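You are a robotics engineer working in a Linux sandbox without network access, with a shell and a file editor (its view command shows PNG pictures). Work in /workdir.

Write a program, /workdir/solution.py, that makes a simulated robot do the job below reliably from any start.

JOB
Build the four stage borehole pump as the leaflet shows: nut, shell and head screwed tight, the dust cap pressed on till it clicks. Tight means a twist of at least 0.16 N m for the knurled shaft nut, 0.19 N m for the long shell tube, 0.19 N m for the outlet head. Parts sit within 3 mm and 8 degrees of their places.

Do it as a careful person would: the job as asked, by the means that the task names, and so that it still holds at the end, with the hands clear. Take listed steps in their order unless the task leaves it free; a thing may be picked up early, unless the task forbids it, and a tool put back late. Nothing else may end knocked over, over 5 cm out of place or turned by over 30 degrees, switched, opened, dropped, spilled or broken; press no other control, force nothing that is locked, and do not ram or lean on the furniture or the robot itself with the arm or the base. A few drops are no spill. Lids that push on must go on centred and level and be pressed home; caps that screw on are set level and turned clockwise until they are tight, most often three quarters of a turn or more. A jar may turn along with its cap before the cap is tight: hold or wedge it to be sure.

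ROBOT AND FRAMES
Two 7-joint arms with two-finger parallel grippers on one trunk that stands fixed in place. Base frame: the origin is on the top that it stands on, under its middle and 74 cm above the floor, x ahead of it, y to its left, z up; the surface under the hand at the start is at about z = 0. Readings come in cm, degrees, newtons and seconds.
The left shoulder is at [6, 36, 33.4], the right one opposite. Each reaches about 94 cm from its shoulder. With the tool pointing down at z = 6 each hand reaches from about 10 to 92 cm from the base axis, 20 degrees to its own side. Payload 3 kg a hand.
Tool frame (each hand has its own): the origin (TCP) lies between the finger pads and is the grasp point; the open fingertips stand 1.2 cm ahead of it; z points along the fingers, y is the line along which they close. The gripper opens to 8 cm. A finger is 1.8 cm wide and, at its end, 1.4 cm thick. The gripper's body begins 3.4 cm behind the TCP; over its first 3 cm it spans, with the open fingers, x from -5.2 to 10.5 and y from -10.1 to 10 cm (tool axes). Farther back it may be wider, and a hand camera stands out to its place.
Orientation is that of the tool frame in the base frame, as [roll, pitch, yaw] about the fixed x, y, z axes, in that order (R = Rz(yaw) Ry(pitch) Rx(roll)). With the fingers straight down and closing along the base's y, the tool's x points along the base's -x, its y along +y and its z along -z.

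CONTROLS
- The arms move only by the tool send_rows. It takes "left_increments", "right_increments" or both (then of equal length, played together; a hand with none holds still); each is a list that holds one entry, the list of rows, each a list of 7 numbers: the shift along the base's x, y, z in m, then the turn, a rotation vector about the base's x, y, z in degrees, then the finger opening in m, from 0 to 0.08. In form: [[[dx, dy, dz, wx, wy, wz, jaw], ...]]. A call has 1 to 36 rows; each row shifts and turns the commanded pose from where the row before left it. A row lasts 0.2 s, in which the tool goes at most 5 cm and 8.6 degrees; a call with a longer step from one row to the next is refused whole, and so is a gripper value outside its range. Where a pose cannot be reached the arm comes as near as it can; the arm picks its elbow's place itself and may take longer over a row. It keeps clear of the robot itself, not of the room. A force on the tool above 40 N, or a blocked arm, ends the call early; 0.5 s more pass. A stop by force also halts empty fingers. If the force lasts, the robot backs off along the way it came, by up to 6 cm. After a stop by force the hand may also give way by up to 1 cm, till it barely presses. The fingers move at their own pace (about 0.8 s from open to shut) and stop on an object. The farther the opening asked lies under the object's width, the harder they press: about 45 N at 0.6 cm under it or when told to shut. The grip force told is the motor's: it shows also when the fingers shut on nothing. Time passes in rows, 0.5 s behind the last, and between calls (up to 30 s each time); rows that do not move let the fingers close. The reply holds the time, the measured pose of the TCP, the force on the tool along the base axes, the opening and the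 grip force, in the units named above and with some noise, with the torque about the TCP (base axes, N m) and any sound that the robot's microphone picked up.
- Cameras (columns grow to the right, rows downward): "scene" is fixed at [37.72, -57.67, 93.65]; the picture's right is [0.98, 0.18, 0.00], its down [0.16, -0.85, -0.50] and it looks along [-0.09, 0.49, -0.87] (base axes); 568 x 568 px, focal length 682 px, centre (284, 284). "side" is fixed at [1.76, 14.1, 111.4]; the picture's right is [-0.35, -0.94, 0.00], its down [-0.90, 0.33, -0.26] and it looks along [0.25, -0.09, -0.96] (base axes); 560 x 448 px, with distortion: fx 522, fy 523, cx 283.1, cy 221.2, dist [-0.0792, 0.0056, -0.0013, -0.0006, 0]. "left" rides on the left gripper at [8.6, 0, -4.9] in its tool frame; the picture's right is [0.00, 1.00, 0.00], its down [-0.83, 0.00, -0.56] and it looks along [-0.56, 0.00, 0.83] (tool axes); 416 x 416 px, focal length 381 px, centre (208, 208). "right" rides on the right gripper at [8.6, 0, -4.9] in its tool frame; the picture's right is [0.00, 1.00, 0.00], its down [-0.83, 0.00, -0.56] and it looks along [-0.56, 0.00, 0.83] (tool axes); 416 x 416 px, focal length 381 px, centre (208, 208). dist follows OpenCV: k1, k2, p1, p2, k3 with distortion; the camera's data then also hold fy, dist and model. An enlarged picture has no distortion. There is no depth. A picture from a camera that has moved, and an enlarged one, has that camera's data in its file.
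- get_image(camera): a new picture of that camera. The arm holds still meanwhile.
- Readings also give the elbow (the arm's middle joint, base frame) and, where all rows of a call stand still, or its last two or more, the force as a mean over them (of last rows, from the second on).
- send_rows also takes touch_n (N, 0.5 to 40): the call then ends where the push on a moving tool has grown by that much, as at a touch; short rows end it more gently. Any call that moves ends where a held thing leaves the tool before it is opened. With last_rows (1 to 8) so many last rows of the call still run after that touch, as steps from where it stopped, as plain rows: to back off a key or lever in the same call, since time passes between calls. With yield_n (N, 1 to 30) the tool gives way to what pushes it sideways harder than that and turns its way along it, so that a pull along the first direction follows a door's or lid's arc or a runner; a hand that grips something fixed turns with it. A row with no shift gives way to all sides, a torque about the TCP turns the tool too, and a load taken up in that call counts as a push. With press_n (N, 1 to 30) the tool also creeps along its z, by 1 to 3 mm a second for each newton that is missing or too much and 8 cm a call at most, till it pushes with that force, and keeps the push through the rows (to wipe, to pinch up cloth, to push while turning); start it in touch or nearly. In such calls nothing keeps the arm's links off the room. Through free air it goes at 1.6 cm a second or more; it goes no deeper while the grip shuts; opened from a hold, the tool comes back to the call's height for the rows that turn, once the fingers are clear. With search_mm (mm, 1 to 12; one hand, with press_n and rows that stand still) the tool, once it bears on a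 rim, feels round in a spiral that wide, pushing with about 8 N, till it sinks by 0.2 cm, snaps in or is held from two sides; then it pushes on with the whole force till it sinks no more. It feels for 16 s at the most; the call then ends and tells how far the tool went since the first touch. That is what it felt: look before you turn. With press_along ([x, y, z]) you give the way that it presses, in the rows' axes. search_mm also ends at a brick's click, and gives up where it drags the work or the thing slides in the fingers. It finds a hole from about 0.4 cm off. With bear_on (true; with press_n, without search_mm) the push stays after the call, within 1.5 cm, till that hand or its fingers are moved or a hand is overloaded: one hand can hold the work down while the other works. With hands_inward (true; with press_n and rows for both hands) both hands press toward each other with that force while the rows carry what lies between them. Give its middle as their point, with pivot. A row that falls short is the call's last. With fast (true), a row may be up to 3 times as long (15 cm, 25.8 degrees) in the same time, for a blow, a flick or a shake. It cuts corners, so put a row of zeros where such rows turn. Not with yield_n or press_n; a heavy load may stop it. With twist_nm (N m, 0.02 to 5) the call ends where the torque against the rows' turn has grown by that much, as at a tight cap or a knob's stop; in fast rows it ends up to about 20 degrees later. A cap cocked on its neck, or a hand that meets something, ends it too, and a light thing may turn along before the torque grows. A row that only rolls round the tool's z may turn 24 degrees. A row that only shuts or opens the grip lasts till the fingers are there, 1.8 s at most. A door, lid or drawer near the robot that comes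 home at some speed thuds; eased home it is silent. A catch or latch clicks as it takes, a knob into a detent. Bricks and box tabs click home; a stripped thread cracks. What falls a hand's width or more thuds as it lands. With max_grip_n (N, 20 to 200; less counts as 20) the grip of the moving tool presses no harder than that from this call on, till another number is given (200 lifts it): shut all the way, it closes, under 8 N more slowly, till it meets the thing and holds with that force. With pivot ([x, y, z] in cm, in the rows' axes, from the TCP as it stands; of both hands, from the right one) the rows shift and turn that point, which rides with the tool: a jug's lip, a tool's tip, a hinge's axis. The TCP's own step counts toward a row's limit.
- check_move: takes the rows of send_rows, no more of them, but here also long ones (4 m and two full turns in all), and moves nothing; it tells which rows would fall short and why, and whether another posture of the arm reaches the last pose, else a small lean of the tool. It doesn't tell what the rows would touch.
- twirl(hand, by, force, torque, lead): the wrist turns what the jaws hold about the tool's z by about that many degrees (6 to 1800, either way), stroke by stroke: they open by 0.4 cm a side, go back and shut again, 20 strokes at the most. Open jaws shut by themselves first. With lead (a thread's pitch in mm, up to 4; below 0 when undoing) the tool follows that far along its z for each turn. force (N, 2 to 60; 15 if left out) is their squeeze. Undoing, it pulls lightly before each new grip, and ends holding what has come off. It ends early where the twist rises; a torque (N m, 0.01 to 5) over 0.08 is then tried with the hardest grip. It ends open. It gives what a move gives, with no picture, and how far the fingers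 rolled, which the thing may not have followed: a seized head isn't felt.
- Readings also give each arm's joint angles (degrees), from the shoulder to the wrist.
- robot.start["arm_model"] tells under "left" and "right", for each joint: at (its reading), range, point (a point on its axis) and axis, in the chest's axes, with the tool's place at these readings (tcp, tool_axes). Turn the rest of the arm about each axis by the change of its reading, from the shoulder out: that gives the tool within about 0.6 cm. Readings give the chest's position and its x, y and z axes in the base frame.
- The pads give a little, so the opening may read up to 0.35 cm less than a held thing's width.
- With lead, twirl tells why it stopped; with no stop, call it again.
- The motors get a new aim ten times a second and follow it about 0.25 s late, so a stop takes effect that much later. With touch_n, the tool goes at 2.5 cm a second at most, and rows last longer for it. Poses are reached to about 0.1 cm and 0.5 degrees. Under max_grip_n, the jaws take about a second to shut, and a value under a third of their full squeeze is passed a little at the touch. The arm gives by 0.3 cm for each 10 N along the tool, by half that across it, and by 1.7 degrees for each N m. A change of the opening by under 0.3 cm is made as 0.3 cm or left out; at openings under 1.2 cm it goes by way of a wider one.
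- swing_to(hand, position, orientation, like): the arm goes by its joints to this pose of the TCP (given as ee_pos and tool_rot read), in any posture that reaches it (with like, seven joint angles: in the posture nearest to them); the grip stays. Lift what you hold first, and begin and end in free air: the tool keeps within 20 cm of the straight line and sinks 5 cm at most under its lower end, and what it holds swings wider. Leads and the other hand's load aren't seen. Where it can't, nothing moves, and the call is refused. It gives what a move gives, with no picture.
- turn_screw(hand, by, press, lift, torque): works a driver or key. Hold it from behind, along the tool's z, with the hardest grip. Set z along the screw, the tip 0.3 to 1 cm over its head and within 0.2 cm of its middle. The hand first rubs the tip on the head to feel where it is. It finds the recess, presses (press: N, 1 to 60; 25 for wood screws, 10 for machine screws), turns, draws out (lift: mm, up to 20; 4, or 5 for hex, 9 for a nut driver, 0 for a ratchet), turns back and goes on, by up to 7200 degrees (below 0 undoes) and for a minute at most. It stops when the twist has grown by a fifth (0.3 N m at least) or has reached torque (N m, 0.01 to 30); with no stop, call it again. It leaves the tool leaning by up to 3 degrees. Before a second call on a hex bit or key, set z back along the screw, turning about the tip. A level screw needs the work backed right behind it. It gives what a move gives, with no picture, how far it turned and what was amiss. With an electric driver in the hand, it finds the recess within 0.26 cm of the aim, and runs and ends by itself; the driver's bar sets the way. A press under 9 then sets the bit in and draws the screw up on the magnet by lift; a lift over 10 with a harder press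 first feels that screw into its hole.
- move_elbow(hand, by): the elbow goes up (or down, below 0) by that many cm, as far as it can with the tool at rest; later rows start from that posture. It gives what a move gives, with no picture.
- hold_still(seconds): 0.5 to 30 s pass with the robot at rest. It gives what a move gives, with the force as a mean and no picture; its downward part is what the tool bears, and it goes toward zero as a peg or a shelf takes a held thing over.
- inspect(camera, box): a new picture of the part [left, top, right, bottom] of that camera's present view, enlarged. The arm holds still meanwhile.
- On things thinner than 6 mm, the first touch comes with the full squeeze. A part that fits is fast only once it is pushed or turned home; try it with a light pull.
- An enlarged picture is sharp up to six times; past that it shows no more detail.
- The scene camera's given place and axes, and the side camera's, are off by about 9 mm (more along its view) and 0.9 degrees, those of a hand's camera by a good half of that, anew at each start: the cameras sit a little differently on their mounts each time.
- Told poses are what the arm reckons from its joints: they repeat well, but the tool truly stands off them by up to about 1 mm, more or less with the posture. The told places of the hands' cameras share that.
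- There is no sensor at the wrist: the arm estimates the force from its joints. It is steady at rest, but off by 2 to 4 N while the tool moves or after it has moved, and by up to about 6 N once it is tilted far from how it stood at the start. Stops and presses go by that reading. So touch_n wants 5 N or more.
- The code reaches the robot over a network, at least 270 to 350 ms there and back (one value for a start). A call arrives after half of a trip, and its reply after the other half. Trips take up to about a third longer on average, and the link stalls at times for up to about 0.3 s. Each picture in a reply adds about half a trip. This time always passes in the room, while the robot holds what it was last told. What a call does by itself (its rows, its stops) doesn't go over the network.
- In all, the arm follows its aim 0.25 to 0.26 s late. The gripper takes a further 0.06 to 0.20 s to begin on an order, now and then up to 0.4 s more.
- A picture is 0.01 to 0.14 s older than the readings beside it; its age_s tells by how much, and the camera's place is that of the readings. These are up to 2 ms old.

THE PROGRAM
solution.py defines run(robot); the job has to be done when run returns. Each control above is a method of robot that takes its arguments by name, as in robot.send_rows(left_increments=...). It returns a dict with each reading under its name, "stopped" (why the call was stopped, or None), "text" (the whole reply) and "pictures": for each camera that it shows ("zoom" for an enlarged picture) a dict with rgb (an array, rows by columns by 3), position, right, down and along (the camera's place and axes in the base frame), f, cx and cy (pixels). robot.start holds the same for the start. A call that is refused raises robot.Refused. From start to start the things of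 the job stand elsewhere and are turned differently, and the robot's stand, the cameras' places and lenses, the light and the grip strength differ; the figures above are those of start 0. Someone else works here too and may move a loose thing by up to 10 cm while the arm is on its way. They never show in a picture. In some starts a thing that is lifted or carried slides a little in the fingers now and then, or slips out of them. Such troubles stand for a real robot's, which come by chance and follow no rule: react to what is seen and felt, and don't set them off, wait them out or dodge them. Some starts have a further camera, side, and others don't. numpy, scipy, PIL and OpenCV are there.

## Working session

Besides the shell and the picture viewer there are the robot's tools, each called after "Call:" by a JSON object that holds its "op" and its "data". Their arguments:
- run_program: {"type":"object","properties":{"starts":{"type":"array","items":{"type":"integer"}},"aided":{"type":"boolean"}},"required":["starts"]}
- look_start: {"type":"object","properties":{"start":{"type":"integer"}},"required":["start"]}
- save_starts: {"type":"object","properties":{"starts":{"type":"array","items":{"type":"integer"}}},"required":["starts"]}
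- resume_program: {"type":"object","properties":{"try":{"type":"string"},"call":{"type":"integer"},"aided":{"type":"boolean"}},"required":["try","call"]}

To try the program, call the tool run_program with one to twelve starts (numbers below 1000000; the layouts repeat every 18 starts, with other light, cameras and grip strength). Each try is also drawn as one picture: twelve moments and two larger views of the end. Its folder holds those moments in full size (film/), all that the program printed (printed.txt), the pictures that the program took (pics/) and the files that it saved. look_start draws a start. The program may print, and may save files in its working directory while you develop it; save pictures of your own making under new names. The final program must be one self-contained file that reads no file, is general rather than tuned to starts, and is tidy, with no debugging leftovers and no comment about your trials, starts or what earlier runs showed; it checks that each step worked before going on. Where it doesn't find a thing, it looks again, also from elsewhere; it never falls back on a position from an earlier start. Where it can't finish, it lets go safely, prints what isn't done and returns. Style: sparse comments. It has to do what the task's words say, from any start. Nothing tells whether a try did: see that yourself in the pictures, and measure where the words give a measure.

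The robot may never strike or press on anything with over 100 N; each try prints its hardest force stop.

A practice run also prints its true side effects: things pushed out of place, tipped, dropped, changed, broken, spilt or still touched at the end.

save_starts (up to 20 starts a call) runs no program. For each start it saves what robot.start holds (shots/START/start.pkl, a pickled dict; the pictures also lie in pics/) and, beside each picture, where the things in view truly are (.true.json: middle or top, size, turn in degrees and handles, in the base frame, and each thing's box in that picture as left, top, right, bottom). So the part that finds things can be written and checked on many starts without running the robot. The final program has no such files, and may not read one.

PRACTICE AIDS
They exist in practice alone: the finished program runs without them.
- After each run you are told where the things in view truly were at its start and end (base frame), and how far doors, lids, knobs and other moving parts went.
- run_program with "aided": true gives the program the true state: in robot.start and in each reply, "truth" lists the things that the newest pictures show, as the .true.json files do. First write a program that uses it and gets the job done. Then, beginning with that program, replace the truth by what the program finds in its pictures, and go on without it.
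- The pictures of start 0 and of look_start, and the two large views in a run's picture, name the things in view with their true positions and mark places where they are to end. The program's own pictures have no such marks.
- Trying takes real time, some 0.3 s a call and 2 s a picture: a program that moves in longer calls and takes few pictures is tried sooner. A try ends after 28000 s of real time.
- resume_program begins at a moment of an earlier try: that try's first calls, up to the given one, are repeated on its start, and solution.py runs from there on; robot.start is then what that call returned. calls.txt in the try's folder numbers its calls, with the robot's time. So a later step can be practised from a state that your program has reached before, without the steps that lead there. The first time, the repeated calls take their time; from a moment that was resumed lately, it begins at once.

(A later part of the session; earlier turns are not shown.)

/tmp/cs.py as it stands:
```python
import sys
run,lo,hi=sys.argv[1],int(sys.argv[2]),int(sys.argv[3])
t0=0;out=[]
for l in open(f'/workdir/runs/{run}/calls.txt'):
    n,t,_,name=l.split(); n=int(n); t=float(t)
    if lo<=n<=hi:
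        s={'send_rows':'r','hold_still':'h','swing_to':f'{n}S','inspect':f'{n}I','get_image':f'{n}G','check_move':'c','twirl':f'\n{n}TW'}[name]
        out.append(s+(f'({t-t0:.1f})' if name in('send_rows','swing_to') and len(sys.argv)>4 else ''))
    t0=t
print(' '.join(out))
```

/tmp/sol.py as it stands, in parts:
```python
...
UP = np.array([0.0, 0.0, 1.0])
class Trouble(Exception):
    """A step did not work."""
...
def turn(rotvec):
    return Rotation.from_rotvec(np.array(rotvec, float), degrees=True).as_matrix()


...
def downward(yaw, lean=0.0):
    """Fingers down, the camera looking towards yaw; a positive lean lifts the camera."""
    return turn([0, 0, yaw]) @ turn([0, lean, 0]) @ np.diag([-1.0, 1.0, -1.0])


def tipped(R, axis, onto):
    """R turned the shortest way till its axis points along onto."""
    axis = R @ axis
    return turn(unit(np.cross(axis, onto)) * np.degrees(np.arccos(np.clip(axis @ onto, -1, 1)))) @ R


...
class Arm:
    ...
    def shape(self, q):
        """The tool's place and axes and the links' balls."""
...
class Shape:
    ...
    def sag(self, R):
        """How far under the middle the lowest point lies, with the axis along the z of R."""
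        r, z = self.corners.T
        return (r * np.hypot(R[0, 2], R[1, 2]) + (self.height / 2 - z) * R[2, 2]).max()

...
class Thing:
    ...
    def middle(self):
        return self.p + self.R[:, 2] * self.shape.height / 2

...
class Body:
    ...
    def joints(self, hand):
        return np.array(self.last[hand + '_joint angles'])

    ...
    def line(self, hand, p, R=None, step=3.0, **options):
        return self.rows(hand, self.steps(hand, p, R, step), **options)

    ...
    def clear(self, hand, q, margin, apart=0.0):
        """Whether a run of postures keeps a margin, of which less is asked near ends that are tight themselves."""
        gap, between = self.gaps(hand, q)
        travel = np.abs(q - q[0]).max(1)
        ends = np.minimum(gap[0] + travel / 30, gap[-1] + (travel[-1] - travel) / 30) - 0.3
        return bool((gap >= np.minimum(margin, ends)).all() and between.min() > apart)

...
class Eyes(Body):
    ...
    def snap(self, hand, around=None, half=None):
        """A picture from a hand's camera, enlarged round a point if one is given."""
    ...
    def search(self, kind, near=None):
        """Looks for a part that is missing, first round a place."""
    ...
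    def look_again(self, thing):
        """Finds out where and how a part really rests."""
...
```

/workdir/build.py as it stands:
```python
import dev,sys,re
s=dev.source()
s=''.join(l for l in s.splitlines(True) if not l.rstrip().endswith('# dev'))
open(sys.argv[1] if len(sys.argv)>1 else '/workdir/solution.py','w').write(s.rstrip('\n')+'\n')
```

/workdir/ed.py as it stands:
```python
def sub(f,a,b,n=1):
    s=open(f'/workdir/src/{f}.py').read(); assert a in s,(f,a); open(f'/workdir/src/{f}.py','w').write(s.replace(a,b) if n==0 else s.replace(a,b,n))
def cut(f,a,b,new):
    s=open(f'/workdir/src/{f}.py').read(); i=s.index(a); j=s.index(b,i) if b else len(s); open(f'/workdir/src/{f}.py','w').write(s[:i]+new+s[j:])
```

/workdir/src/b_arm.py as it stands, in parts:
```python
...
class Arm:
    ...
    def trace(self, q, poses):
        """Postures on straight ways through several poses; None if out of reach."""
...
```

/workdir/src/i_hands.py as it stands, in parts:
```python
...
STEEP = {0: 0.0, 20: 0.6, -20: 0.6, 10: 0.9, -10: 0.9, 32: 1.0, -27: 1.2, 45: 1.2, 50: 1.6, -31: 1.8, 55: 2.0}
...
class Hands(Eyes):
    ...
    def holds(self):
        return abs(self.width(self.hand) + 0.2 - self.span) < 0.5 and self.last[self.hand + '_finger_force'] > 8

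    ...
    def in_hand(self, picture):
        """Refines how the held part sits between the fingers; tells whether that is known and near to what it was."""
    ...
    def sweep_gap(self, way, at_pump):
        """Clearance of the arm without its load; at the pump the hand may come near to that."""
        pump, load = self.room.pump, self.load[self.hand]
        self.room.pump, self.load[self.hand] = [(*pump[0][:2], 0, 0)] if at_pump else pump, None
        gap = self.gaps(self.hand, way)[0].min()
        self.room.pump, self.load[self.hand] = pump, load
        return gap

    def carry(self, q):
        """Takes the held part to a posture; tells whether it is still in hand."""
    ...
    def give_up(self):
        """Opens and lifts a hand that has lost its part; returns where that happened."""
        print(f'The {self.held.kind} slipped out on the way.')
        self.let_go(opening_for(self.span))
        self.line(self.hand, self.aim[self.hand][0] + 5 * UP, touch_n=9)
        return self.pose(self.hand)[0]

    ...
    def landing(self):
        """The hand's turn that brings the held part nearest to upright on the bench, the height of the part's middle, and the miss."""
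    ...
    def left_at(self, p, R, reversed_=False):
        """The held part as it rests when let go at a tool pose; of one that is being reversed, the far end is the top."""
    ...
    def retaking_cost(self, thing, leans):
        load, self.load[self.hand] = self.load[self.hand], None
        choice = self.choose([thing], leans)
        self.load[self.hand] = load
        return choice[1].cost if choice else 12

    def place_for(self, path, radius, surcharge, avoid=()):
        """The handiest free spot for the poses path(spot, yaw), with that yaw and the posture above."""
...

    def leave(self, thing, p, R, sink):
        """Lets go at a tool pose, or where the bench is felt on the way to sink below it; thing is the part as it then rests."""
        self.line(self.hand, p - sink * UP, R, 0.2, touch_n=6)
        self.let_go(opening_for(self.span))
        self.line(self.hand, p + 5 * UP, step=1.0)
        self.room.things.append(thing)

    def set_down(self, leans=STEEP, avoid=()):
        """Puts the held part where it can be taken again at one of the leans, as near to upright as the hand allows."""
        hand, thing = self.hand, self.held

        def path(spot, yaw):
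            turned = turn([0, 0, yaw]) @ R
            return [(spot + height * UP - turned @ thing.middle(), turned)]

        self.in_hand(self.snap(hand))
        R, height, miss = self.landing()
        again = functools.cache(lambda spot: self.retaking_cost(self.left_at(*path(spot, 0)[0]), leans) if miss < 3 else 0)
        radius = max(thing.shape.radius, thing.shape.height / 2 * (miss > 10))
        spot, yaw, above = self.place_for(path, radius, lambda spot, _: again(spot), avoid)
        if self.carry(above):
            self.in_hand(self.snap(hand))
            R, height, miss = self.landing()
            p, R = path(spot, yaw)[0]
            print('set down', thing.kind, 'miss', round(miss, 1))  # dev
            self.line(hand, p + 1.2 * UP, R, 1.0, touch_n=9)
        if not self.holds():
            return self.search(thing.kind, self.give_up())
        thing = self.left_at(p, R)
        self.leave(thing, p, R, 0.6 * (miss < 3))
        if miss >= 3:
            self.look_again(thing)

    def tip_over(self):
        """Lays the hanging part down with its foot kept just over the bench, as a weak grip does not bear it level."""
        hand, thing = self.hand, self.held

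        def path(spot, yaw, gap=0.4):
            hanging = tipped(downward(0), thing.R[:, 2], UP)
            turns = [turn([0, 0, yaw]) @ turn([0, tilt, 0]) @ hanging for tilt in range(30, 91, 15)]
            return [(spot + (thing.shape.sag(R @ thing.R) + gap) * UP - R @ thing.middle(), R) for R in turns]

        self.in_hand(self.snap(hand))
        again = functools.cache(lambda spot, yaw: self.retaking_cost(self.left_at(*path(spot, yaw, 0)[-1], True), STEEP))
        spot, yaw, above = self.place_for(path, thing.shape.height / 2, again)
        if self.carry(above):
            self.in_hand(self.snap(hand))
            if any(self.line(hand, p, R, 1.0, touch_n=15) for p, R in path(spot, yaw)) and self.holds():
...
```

```bash
cd /workdir && grep -n "== tube\|place for tube\|set down tube\|Trouble\|did not stay\|does not sit\|in hand tube" runs/071_start289/my/log.txt | cut -c1-170; n=$(grep -n "The tube did not stay" runs/071_start289/my/log.txt | cut -d: -f1); sed -n "$((n-18)),$((n+3))p" runs/071_start289/my/log.txt | cut -c1-200; python3 /tmp/cs.py 069_start271 690 800 t
```

```text
143:The bowl does not sit right.
168:The bowl does not sit right.
283:The diffuser did not stay in the fingers.
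789:== tube [42.3 23.4  2.7] 90 1.84 left 255 0 0 [   2.    2.   -0.  157.    0.   20. -104.]
804:in hand tube [-0.03 -0.   -0.06  0.01 -0.41  3.11] 0.75
805:place for tube [2.0, [34.0, 24.0, 0.0], 0, [10.1, 33.3, 2.5, 117.9, 13.9, 118.2, 8.0]] of 1
811:in hand tube [-0.    0.01 -0.   -0.    0.02 -0.05] 0.75
812:set down tube miss 0.0
819:== tube [34. 24.  0.] 0 0.43 right 160 0 0 [ 63.  28.   2. 100.  -1.  52. -94.]
841:in hand tube [-0.2  -0.01 -0.14 -0.29  0.7   0.78] 0.56
1013:in hand tube [-0.01  0.01  0.22 -0.13  0.22  2.16] 0.74
1014:place for tube [3.7, [30.0, 16.0, 0.0], 60, [27.2, -24.9, 16.1, 171.0, 11.7, 33.5, 92.0]] of 2
1020:in hand tube [-0.05 -0.01  0.05 -0.06  0.22  3.03] 0.64
1021:set down tube miss 0.0
1028:== tube [30. 16.  0.] 0 0.01 left 140 -45 0 [  40.   10.    0.  130.   -0.   85. -180.]
1047:in hand tube [ 0.17  0.01 -0.04 -0.14  0.23 -0.01] 0.49
1048:place for tube [5.4, [30.0, 12.0, 0.0], 220, [44.7, -17.9, 0.6, 164.8, 25.9, 37.3, -116.0]] of 11
1053:in hand tube [-0.01 -0.01  0.   -0.1   0.08  0.  ] 0.84
1065:== tube [24.9  7.7  2.7] 90 1.65 right 40 45 0 [ 54.  66.   3.  50.  10. 108.  16.]
1080:The tube did not stay in the fingers.
1092:== tube [27.3  8.3  2.7] 89 1.42 right 40 35 0 [53. 55.  4. 66.  6. 92. 15.]
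1107:in hand tube [-0.13 -0.06  0.04  0.13  0.26 -0.07] 0.62
1108:place for tube [2.3, [38.0, -28.0, 0.0], 200, [14.5, 13.7, 1.6, 130.0, -3.5, 90.9, -182.0]] of 1
1114:in hand tube [ 0.17  0.06 -0.06 -0.38  0.43 -0.01] 0.65
1115:set down tube miss 0.0
1122:== tube [ 38. -28.   0.] 0 0.89 left 290 0 0 [63. 37.  1. 84. -1. 59. -6.]
1142:in hand tube [-0.06 -0.01 -0.07 -0.02 -0.02  0.  ] 0.79
  [780] 2290.4 send_rows l n5 d[0.01, 0.05, 4.93] w[0.0, 0.0, 0.0] j7.3  -> [25.84, 8.62, 7.98] [-179.7, -44.5, 39.9] F[1.7, -0.7, -0.4] Tz0.02 w7.33 0.2
## state 780 tube t=2290.4 real=2339 cpu=152
    tube end [ 0.77  0.64 -0.  ]
== tube [24.9  7.7  2.7] 90 1.65 right 40 45 0 [ 54.  66.   3.  50.  10. 108.  16.]
  [781] 2293.7 swing_to l dq 0  -> [44.65, 35.92, 58.01] [177.7, 6.6, 159.7] F[0.0, -1.5, -0.6] Tz0.05 w7.33 0.1
  [782] 2294.9 send_rows r n1 d[0.0, 0.0, 0.0] w[0.0, 0.0, 0.0] j7.3  -> [36.16, -61.26, 41.56] [179.8, 0.1, 140.0] F[2.2, 1.1, -2.0] Tz0.17 w7.26 0.1
  [783] 2298.2 swing_to r dq 1  -> [54.2, -16.59, 39.99] [179.9, 0.0, -157.8] F[2.3, -1.9, -2.3] Tz-0.04 w7.26 0.1
  [784] 2301.3 swing_to r dq 1  -> [37.62, 18.3, 8.98] [-179.9, -44.9, -140.2] F[1.6, 1.2, -1.6] Tz0.13 w7.26 0.0
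  [785] 2302.7 hold_still r  {'seconds': 0.5} -> [37.65, 18.26, 8.93] [-179.9, -44.9, -140.2] F[-0.2, 1.1, -3.0] Tz0.18 w7.26 0.0
  [786] inspect right tube
located tube [30.21 11.79  2.75] [ 0.21 -0.21  0.01] 0.6
  [787] check every row is in reach
  [788] 2307.7 send_rows r n7 d[-3.26, -3.27, -4.59] w[-0.0, 0.0, -0.2] j7.3 {'touch_n': 9} -> [34.35, 15.08, 4.34] [-179.9, -44.9, -140.2] F[1.2, -0.2, -1.6] Tz0.07 w7.26 0.1
  [789] 2309.2 send_rows r n3 d[-0.0, 0.0, -1.5] w[0.0, 0.0, 0.0] j7.3 {'touch_n': 9} -> [34.33, 15.07, 2.83] [-179.9, -45.0, -140.2] F[1.6, 0.4, -2.5] Tz0.04 w7.26 0.1
  [790] 2311.1 send_rows r n1 d[0.0, 0.0, 0.0] w[0.0, 0.0, 0.0] j0.0 {'max_grip_n': 200} -> [34.34, 15.07, 2.83] [-180.0, -44.8, -140.2] F[1.5, 1.0, -3.1] Tz0.05 w5.4 45.2
  [791] 2312.5 send_rows r n3 d[0.0, 0.0, 1.5] w[0.0, 0.0, 0.0] j0.0  -> [34.32, 15.07, 4.32] [179.8, -44.9, -140.0] F[-0.3, 1.8, -4.8] Tz0.16 w5.36 44.7
  [792] 2314.3 send_rows r n5 d[3.26, 3.27, 4.59] w[0.0, 0.0, 0.0] j0.0  -> [37.61, 18.33, 8.92] [179.8, -44.8, -140.1] F[1.4, 0.3, -1.7] Tz0.05 w0.0 23.6
      >> stopped in row 5 (right hand): the held thing left the tool; the commanded pose is now the measured one
The tube did not stay in the fingers.
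  [793] 2315.9 send_rows r n1 d[0.0, 0.0, 0.0] w[0.0, 0.0, 0.0] j7.3  -> [37.61, 18.33, 8.89] [179.8, -44.8, -140.0] F[1.8, 0.0, -2.4] Tz0.16 w7.33 0.0
  [794] 2316.9 send_rows r n1 d[-0.01, 0.04, 0.02] w[0.0, 0.0, 0.0] j7.3  -> [37.61, 18.33, 8.89] [179.8, -44.8, -140.0] F[1.9, 0.2, -2.2] Tz0.16 w7.33 0.0
  [795] 2320.6 swing_to r dq 3  -> [22.45, 8.96, 24.25] [-180.0, -2.2, -160.0] F[1.1, 1.8, -2.3] Tz0.11 w7.33 0.0
r(1.0) r(1.0) r(1.0) 
693TW r(1.0) r(1.2) r(1.0) r(5.7) h 699G 700S(5.7) 701S(1.6) h 703G r(3.5) r(2.5) r(1.3) r(1.9) r(1.5) 709S(7.6) r(3.2) h 712I c r(3.4) r(1.4) r(1.0) r(1.0) r(1.0) r(1.9) r(1.4) r(1.8) h 723G 724S(12.9) r(2.2) h 727G r(4.0) r(1.5) r(1.7) r(2.6) r(2.0) r(1.7) r(1.2) r(1.8) r(1.2) 737S(2.5) h 739I c r(3.4) r(1.4) r(1.0) r(1.0) r(1.1) r(2.0) r(2.0) r(1.8) h 750G 751S(7.8) r(1.8) r(2.8) 754S(2.4) h 756G r(15.4) h 759I 760S(4.1) h 762I r(5.8) 764S(4.5) r(1.4) h 767I c r(3.4) r(1.6) r(1.0) r(1.0) r(2.0) r(1.5) r(1.8) h 777G r(5.0) 779S(5.4) r(1.6) h 782G r(3.3) r(2.3) r(1.4) r(1.9) 787S(4.4) 788S(2.1) r(1.2) 790S(5.8) r(2.0) h 793I c r(3.4) r(1.4) r(1.9) r(1.4) r(1.9) r(2.5)
```

```bash
cd /workdir && cat > /tmp/e.py <<'EOF'
from ed import *
sub('i_hands','''    def leave(self, thing, p, R, sink):
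''','''    def hover(self, plan, avoid=()):
        """Carries the held part over a free spot, and on to another if it has slid so that its way down is no longer clear.
        plan() gives the path, radius and surcharge for place_for. Returns the poses of the way down, none if the part is lost."""
        hand = self.hand
        self.in_hand(self.snap(hand))
        for _ in range(4):
            spot, yaw, above = self.place_for(*plan(), avoid)
            if not self.carry(above):
                return []
            self.in_hand(self.snap(hand))
            poses = plan()[0](spot, yaw)
            way = self.arms[hand].trace(self.joints(hand), poses)
            print('way down', None if way is None else round(self.sweep_gap(way, False), 2))  # dev
            if way is not None and self.sweep_gap(way, False) > -0.4:
                return poses
            self.dead_ends[hand].append(above)
        raise Trouble(f'no clear way down for the {self.held.kind}')

    def leave(self, thing, p, R, sink):
''')
cut('i_hands','    def set_down(self, leans=STEEP, avoid=()):',None,'''    def set_down(self, leans=STEEP, avoid=()):
        """Puts the held part where it can be taken again at one of the leans, as near to upright as the hand allows."""
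        hand, thing = self.hand, self.held

        def plan():
            R, height, miss = self.landing()

            def path(spot, yaw):
                turned = turn([0, 0, yaw]) @ R
                return [(spot + height * UP - turned @ thing.middle(), turned)]

            again = functools.cache(lambda spot: self.retaking_cost(self.left_at(*path(spot, 0)[0]), leans) if miss < 3 else 0)
            return path, max(thing.shape.radius, thing.shape.height / 2 * (miss > 10)), lambda spot, _: again(spot)

        for p, R in self.hover(plan, avoid):
            self.line(hand, p + 1.2 * UP, R, 1.0, touch_n=9)
        if not self.holds():
            return self.search(thing.kind, self.give_up())
        left, stands = self.left_at(p, R), self.landing()[2] < 3
        print('set down', thing.kind, stands)  # dev
        self.leave(left, p, R, 0.6 * stands)
        if not stands:
            self.look_again(left)

    def tip_over(self):
        """Lays the hanging part down with its foot kept just over the bench, as a weak grip does not bear it level."""
        hand, thing, gap = self.hand, self.held, 0.4 * UP

        def path(spot, yaw):
            hanging = tipped(downward(0), thing.R[:, 2], UP)
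            turns = [turn([0, 0, yaw]) @ turn([0, tilt, 0]) @ hanging for tilt in range(30, 91, 15)]
            return [(spot + thing.shape.sag(R @ thing.R) * UP + gap - R @ thing.middle(), R) for R in turns]

        def again(spot, yaw):
            p, R = path(spot, yaw)[-1]
            return self.retaking_cost(self.left_at(p - gap, R, True), STEEP)

        for p, R in self.hover(lambda: (path, thing.shape.height / 2, functools.cache(again))):
            if self.line(hand, p, R, 1.0, touch_n=15):
                if self.holds():
                    raise Trouble(f'the {thing.kind} does not tip over')
                break
        if not self.holds():
            return self.search(thing.kind, self.give_up())
        self.leave(self.left_at(p - gap, R, True), p - gap, R, 0.6)


''')
EOF
python3 - < /tmp/e.py; python3 build.py /tmp/sol.py && python3 -m py_compile /tmp/sol.py && awk 'length>140' /tmp/sol.py | wc -l; grep -n "hover" /tmp/sol.py | cut -c1-120; diff keep/src_g/i_hands.py src/i_hands.py | tail -5; cat > solution.py <<'EOF'
def run(robot):
    print(robot.start['text'].replace('\n',' | '))
    robot.get_image(camera='scene'); robot.get_image(camera='left'); robot.get_image(camera='right')
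    open('/workdir/dev.py').close()
EOF
```

```text
0
1425:        hover, goal = self.aim[hand][0], p + picture.drift
1430:            self.line(hand, hover)
1438:            self.line(hand, hover, step=1.5)
1442:            self.line(hand, hover)
1674:    def hover(self, plan, avoid=()):
1712:        for p, R in self.hover(plan, avoid):
1734:        for p, R in self.hover(lambda: (path, thing.shape.height / 2, functools.cache(again))):
431,432c449
<         p, R = path(spot, yaw, 0)[-1]
<         self.leave(self.left_at(p, R, True), p, R, 0.6)
---
>         self.leave(self.left_at(p - gap, R, True), p - gap, R, 0.6)
```

Call:
{"op": "resume_program", "data": {"try": "070_start289", "call": 720}}

```text
start 289: the program ran to its end; ended at 1716 s after 3 calls; force stops 0; side effects: none; picture: runs/073_start289/film.png
truly, at the start (base frame, cm): strainer sleeve middle [32.8, 7.2, 1.4], turned 2.0 degrees; stage bowl middle [21.5, -3.1, 0.8], turned -86.0 degrees; stage impeller middle [28.6, -9.3, 0.9], turned -58.0 degrees; diffuser plate middle [12.3, 6.1, 0.5], turned 83.0 degrees; stage bowl middle [20.9, 13.2, 0.8], turned -121.0 degrees; stage impeller middle [24.7, -28.8, 0.9], turned -66.0 degrees; diffuser plate middle [11.2, 18.3, 0.5], turned 33.0 degrees; stage bowl middle [22.8, 23.1, 0.8], turned 79.0 degrees; stage impeller middle [35.7, -32.5, 0.9], turned -47.0 degrees; diffuser plate middle [45.1, -43.7, 0.5], turned 41.0 degrees; stage bowl middle [32.3, 16.0, 0.8], turned 177.0 degrees; stage impeller middle [19.0, -35.9, 0.9], turned -164.0 degrees; diffuser plate middle [45.5, -21.5, 0.5], turned 111.0 degrees; top bearing middle [20.4, -13.6, 0.7], turned -29.0 degrees; check valve middle [18.4, -23.1, 2.1], turned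 140.0 degrees; knurled shaft nut middle [38.9, 6.2, 0.6], turned 20.0 degrees
truly, at the end (base frame, cm): strainer sleeve middle [38.5, -6.0, 4.4], turned -1.0 degrees; stage bowl middle [38.5, -6.0, 7.6], turned -119.0 degrees; stage impeller middle [38.5, -6.0, 8.2], turned -92.0 degrees; diffuser plate middle [38.5, -6.0, 13.0], turned 69.0 degrees; stage bowl middle [38.5, -6.0, 14.1], turned -178.0 degrees; stage impeller middle [38.5, -6.0, 12.6], turned 150.0 degrees; diffuser plate middle [38.5, -6.0, 10.8], turned 43.0 degrees; stage bowl middle [38.5, -6.0, 11.9], turned 60.0 degrees; stage impeller middle [38.5, -6.0, 10.4], turned -29.0 degrees; diffuser plate middle [38.5, -6.0, 8.7], turned 86.0 degrees; stage bowl middle [38.5, -6.0, 9.8], turned 146.0 degrees; stage impeller middle [38.5, -6.0, 14.7], turned -148.0 degrees; diffuser plate middle [38.5, -6.0, 15.2], turned 122.0 degrees; top bearing middle [38.5, -6.0, 16.2], turned -7.0 degrees; check valve middle [18.4, -23.1, 2.1], turned 140.0 degrees; knurled shaft nut middle [38.5, -6.0, 17.7], turned 31.0 degrees
t: 1714.7 | left_ee_pos: [38.07, -27.89, 27.97] | left_tool_rot: [180.0, 0.0, 110.0] | left_contact_force: [0.8, -0.6, -0.6] | left_wrist_torque: [-0.12, -0.04, 0.03] | left_grip_width: 1.06 | left_finger_force: 0.0 | left_joint angles: [59.9, 32.8, 4.6, 79.4, -2.7, 67.8, -5.2] | left_elbow: [17.51, 14.91, 55.5] | right_ee_pos: [36.14, -61.2, 41.53] | right_tool_rot: [179.9, 0.1, 140.2] | right_contact_force: [-0.1, 0.3, -1.4] | right_wrist_torque: [-0.17, 0.1, -0.09] | right_grip_width: 7.26 | right_finger_force: 0.1 | right_joint angles: [-40.1, -30.1, 0.1, 136.2, 0.2, 73.9, -0.3] | right_elbow: [-0.69, -30.41, 64.9] | left joints allow a turn about the tool's z of: [220.0, -130.0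] | chest position: [0.03, 0.01, 33.41] | chest axes: [[1.0, 0.0, 0.0], [0.0, 1.0, 0.0], [0.0, 0.0, 1.0]] | heard: thud | stopped in row 3 (left hand): the held thing left the tool; the commanded pose is now the measured one
```

```bash
cd /workdir && ls && ls src keep && wc -l src/* && cat build.py && diff -r keep/src_g src
```

```text
__pycache__
build.py
dev.py
ed.py
ev.sh
fake.py
keep
kin.py
lg.sh
lib.py
mont.py
pics
runs
shots
show.py
solution.py
src
start0
v
vis.py
xp.py
xp2.py
xp3.py
keep:
cal.pkl
cap2.py
cap3.py
cap_probe.py
drop.py
flip_probe.py
full.py
full2.py
layouts.pkl
probe.py
sol_a.py
sol_b.py
sol_c.py
sol_d.py
sol_e.py
sol_f.py
sol_g.py
src_035
src_044
src_a
src_b
src_c
src_d
src_e
src_f
src_g
things.pkl
tip.py

src:
a_head.py
b_arm.py
c_room.py
d_fit.py
e_parts.py
f_bot.py
g_find.py
h_eyes.py
i_hands.py
j_job.py
    59 src/a_head.py
   164 src/b_arm.py
    92 src/c_room.py
   192 src/d_fit.py
   104 src/e_parts.py
   247 src/f_bot.py
   233 src/g_find.py
   220 src/h_eyes.py
   451 src/i_hands.py
   432 src/j_job.py
  2194 total
import dev,sys,re
s=dev.source()
s=''.join(l for l in s.splitlines(True) if not l.rstrip().endswith('# dev'))
open(sys.argv[1] if len(sys.argv)>1 else '/workdir/solution.py','w').write(s.rstrip('\n')+'\n')
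diff -r keep/src_g/i_hands.py src/i_hands.py
379a380,397
>     def hover(self, plan, avoid=()):
>         """Carries the held part over a free spot, and on to another if it has slid so that its way down is no longer clear.
>         plan() gives the path, radius and surcharge for place_for. Returns the poses of the way down, none if the part is lost."""
>         hand = self.hand
>         self.in_hand(self.snap(hand))
>         for _ in range(4):
>             spot, yaw, above = self.place_for(*plan(), avoid)
>             if not self.carry(above):
>                 return []
>             self.in_hand(self.snap(hand))
>             poses = plan()[0](spot, yaw)
>             way = self.arms[hand].trace(self.joints(hand), poses)
>             print('way down', None if way is None else round(self.sweep_gap(way, False), 2))  # dev
>             if way is not None and self.sweep_gap(way, False) > -0.4:
>                 return poses
>             self.dead_ends[hand].append(above)
>         raise Trouble(f'no clear way down for the {self.held.kind}')
> 
391,401c409
<         def path(spot, yaw):
<             turned = turn([0, 0, yaw]) @ R
<             return [(spot + height * UP - turned @ thing.middle(), turned)]
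< 
<         self.in_hand(self.snap(hand))
<         R, height, miss = self.landing()
<         again = functools.cache(lambda spot: self.retaking_cost(self.left_at(*path(spot, 0)[0]), leans) if miss < 3 else 0)
<         radius = max(thing.shape.radius, thing.shape.height / 2 * (miss > 10))
<         spot, yaw, above = self.place_for(path, radius, lambda spot, _: again(spot), avoid)
<         if self.carry(above):
<             self.in_hand(self.snap(hand))
---
>         def plan():
403,404c411,419
<             p, R = path(spot, yaw)[0]
<             print('set down', thing.kind, 'miss', round(miss, 1))  # dev
---
> 
>             def path(spot, yaw):
>                 turned = turn([0, 0, yaw]) @ R
>                 return [(spot + height * UP - turned @ thing.middle(), turned)]
> 
>             again = functools.cache(lambda spot: self.retaking_cost(self.left_at(*path(spot, 0)[0]), leans) if miss < 3 else 0)
>             return path, max(thing.shape.radius, thing.shape.height / 2 * (miss > 10)), lambda spot, _: again(spot)
> 
>         for p, R in self.hover(plan, avoid):
408,411c423,427
<         thing = self.left_at(p, R)
<         self.leave(thing, p, R, 0.6 * (miss < 3))
<         if miss >= 3:
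<             self.look_again(thing)
---
>         left, stands = self.left_at(p, R), self.landing()[2] < 3
>         print('set down', thing.kind, stands)  # dev
>         self.leave(left, p, R, 0.6 * stands)
>         if not stands:
>             self.look_again(left)
415c431
<         hand, thing = self.hand, self.held
---
>         hand, thing, gap = self.hand, self.held, 0.4 * UP
417c433
<         def path(spot, yaw, gap=0.4):
---
>         def path(spot, yaw):
420c436
<             return [(spot + (thing.shape.sag(R @ thing.R) + gap) * UP - R @ thing.middle(), R) for R in turns]
---
>             return [(spot + thing.shape.sag(R @ thing.R) * UP + gap - R @ thing.middle(), R) for R in turns]
422,428c438,446
<         self.in_hand(self.snap(hand))
<         again = functools.cache(lambda spot, yaw: self.retaking_cost(self.left_at(*path(spot, yaw, 0)[-1], True), STEEP))
<         spot, yaw, above = self.place_for(path, thing.shape.height / 2, again)
<         if self.carry(above):
<             self.in_hand(self.snap(hand))
<             if any(self.line(hand, p, R, 1.0, touch_n=15) for p, R in path(spot, yaw)) and self.holds():
<                 raise Trouble(f'the {thing.kind} does not tip over')
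---
>         def again(spot, yaw):
>             p, R = path(spot, yaw)[-1]
>             return self.retaking_cost(self.left_at(p - gap, R, True), STEEP)
> 
>         for p, R in self.hover(lambda: (path, thing.shape.height / 2, functools.cache(again))):
>             if self.line(hand, p, R, 1.0, touch_n=15):
>                 if self.holds():
>                     raise Trouble(f'the {thing.kind} does not tip over')
>                 break
431,432c449
<         p, R = path(spot, yaw, 0)[-1]
<         self.leave(self.left_at(p, R, True), p, R, 0.6)
---
>         self.leave(self.left_at(p - gap, R, True), p - gap, R, 0.6)
```

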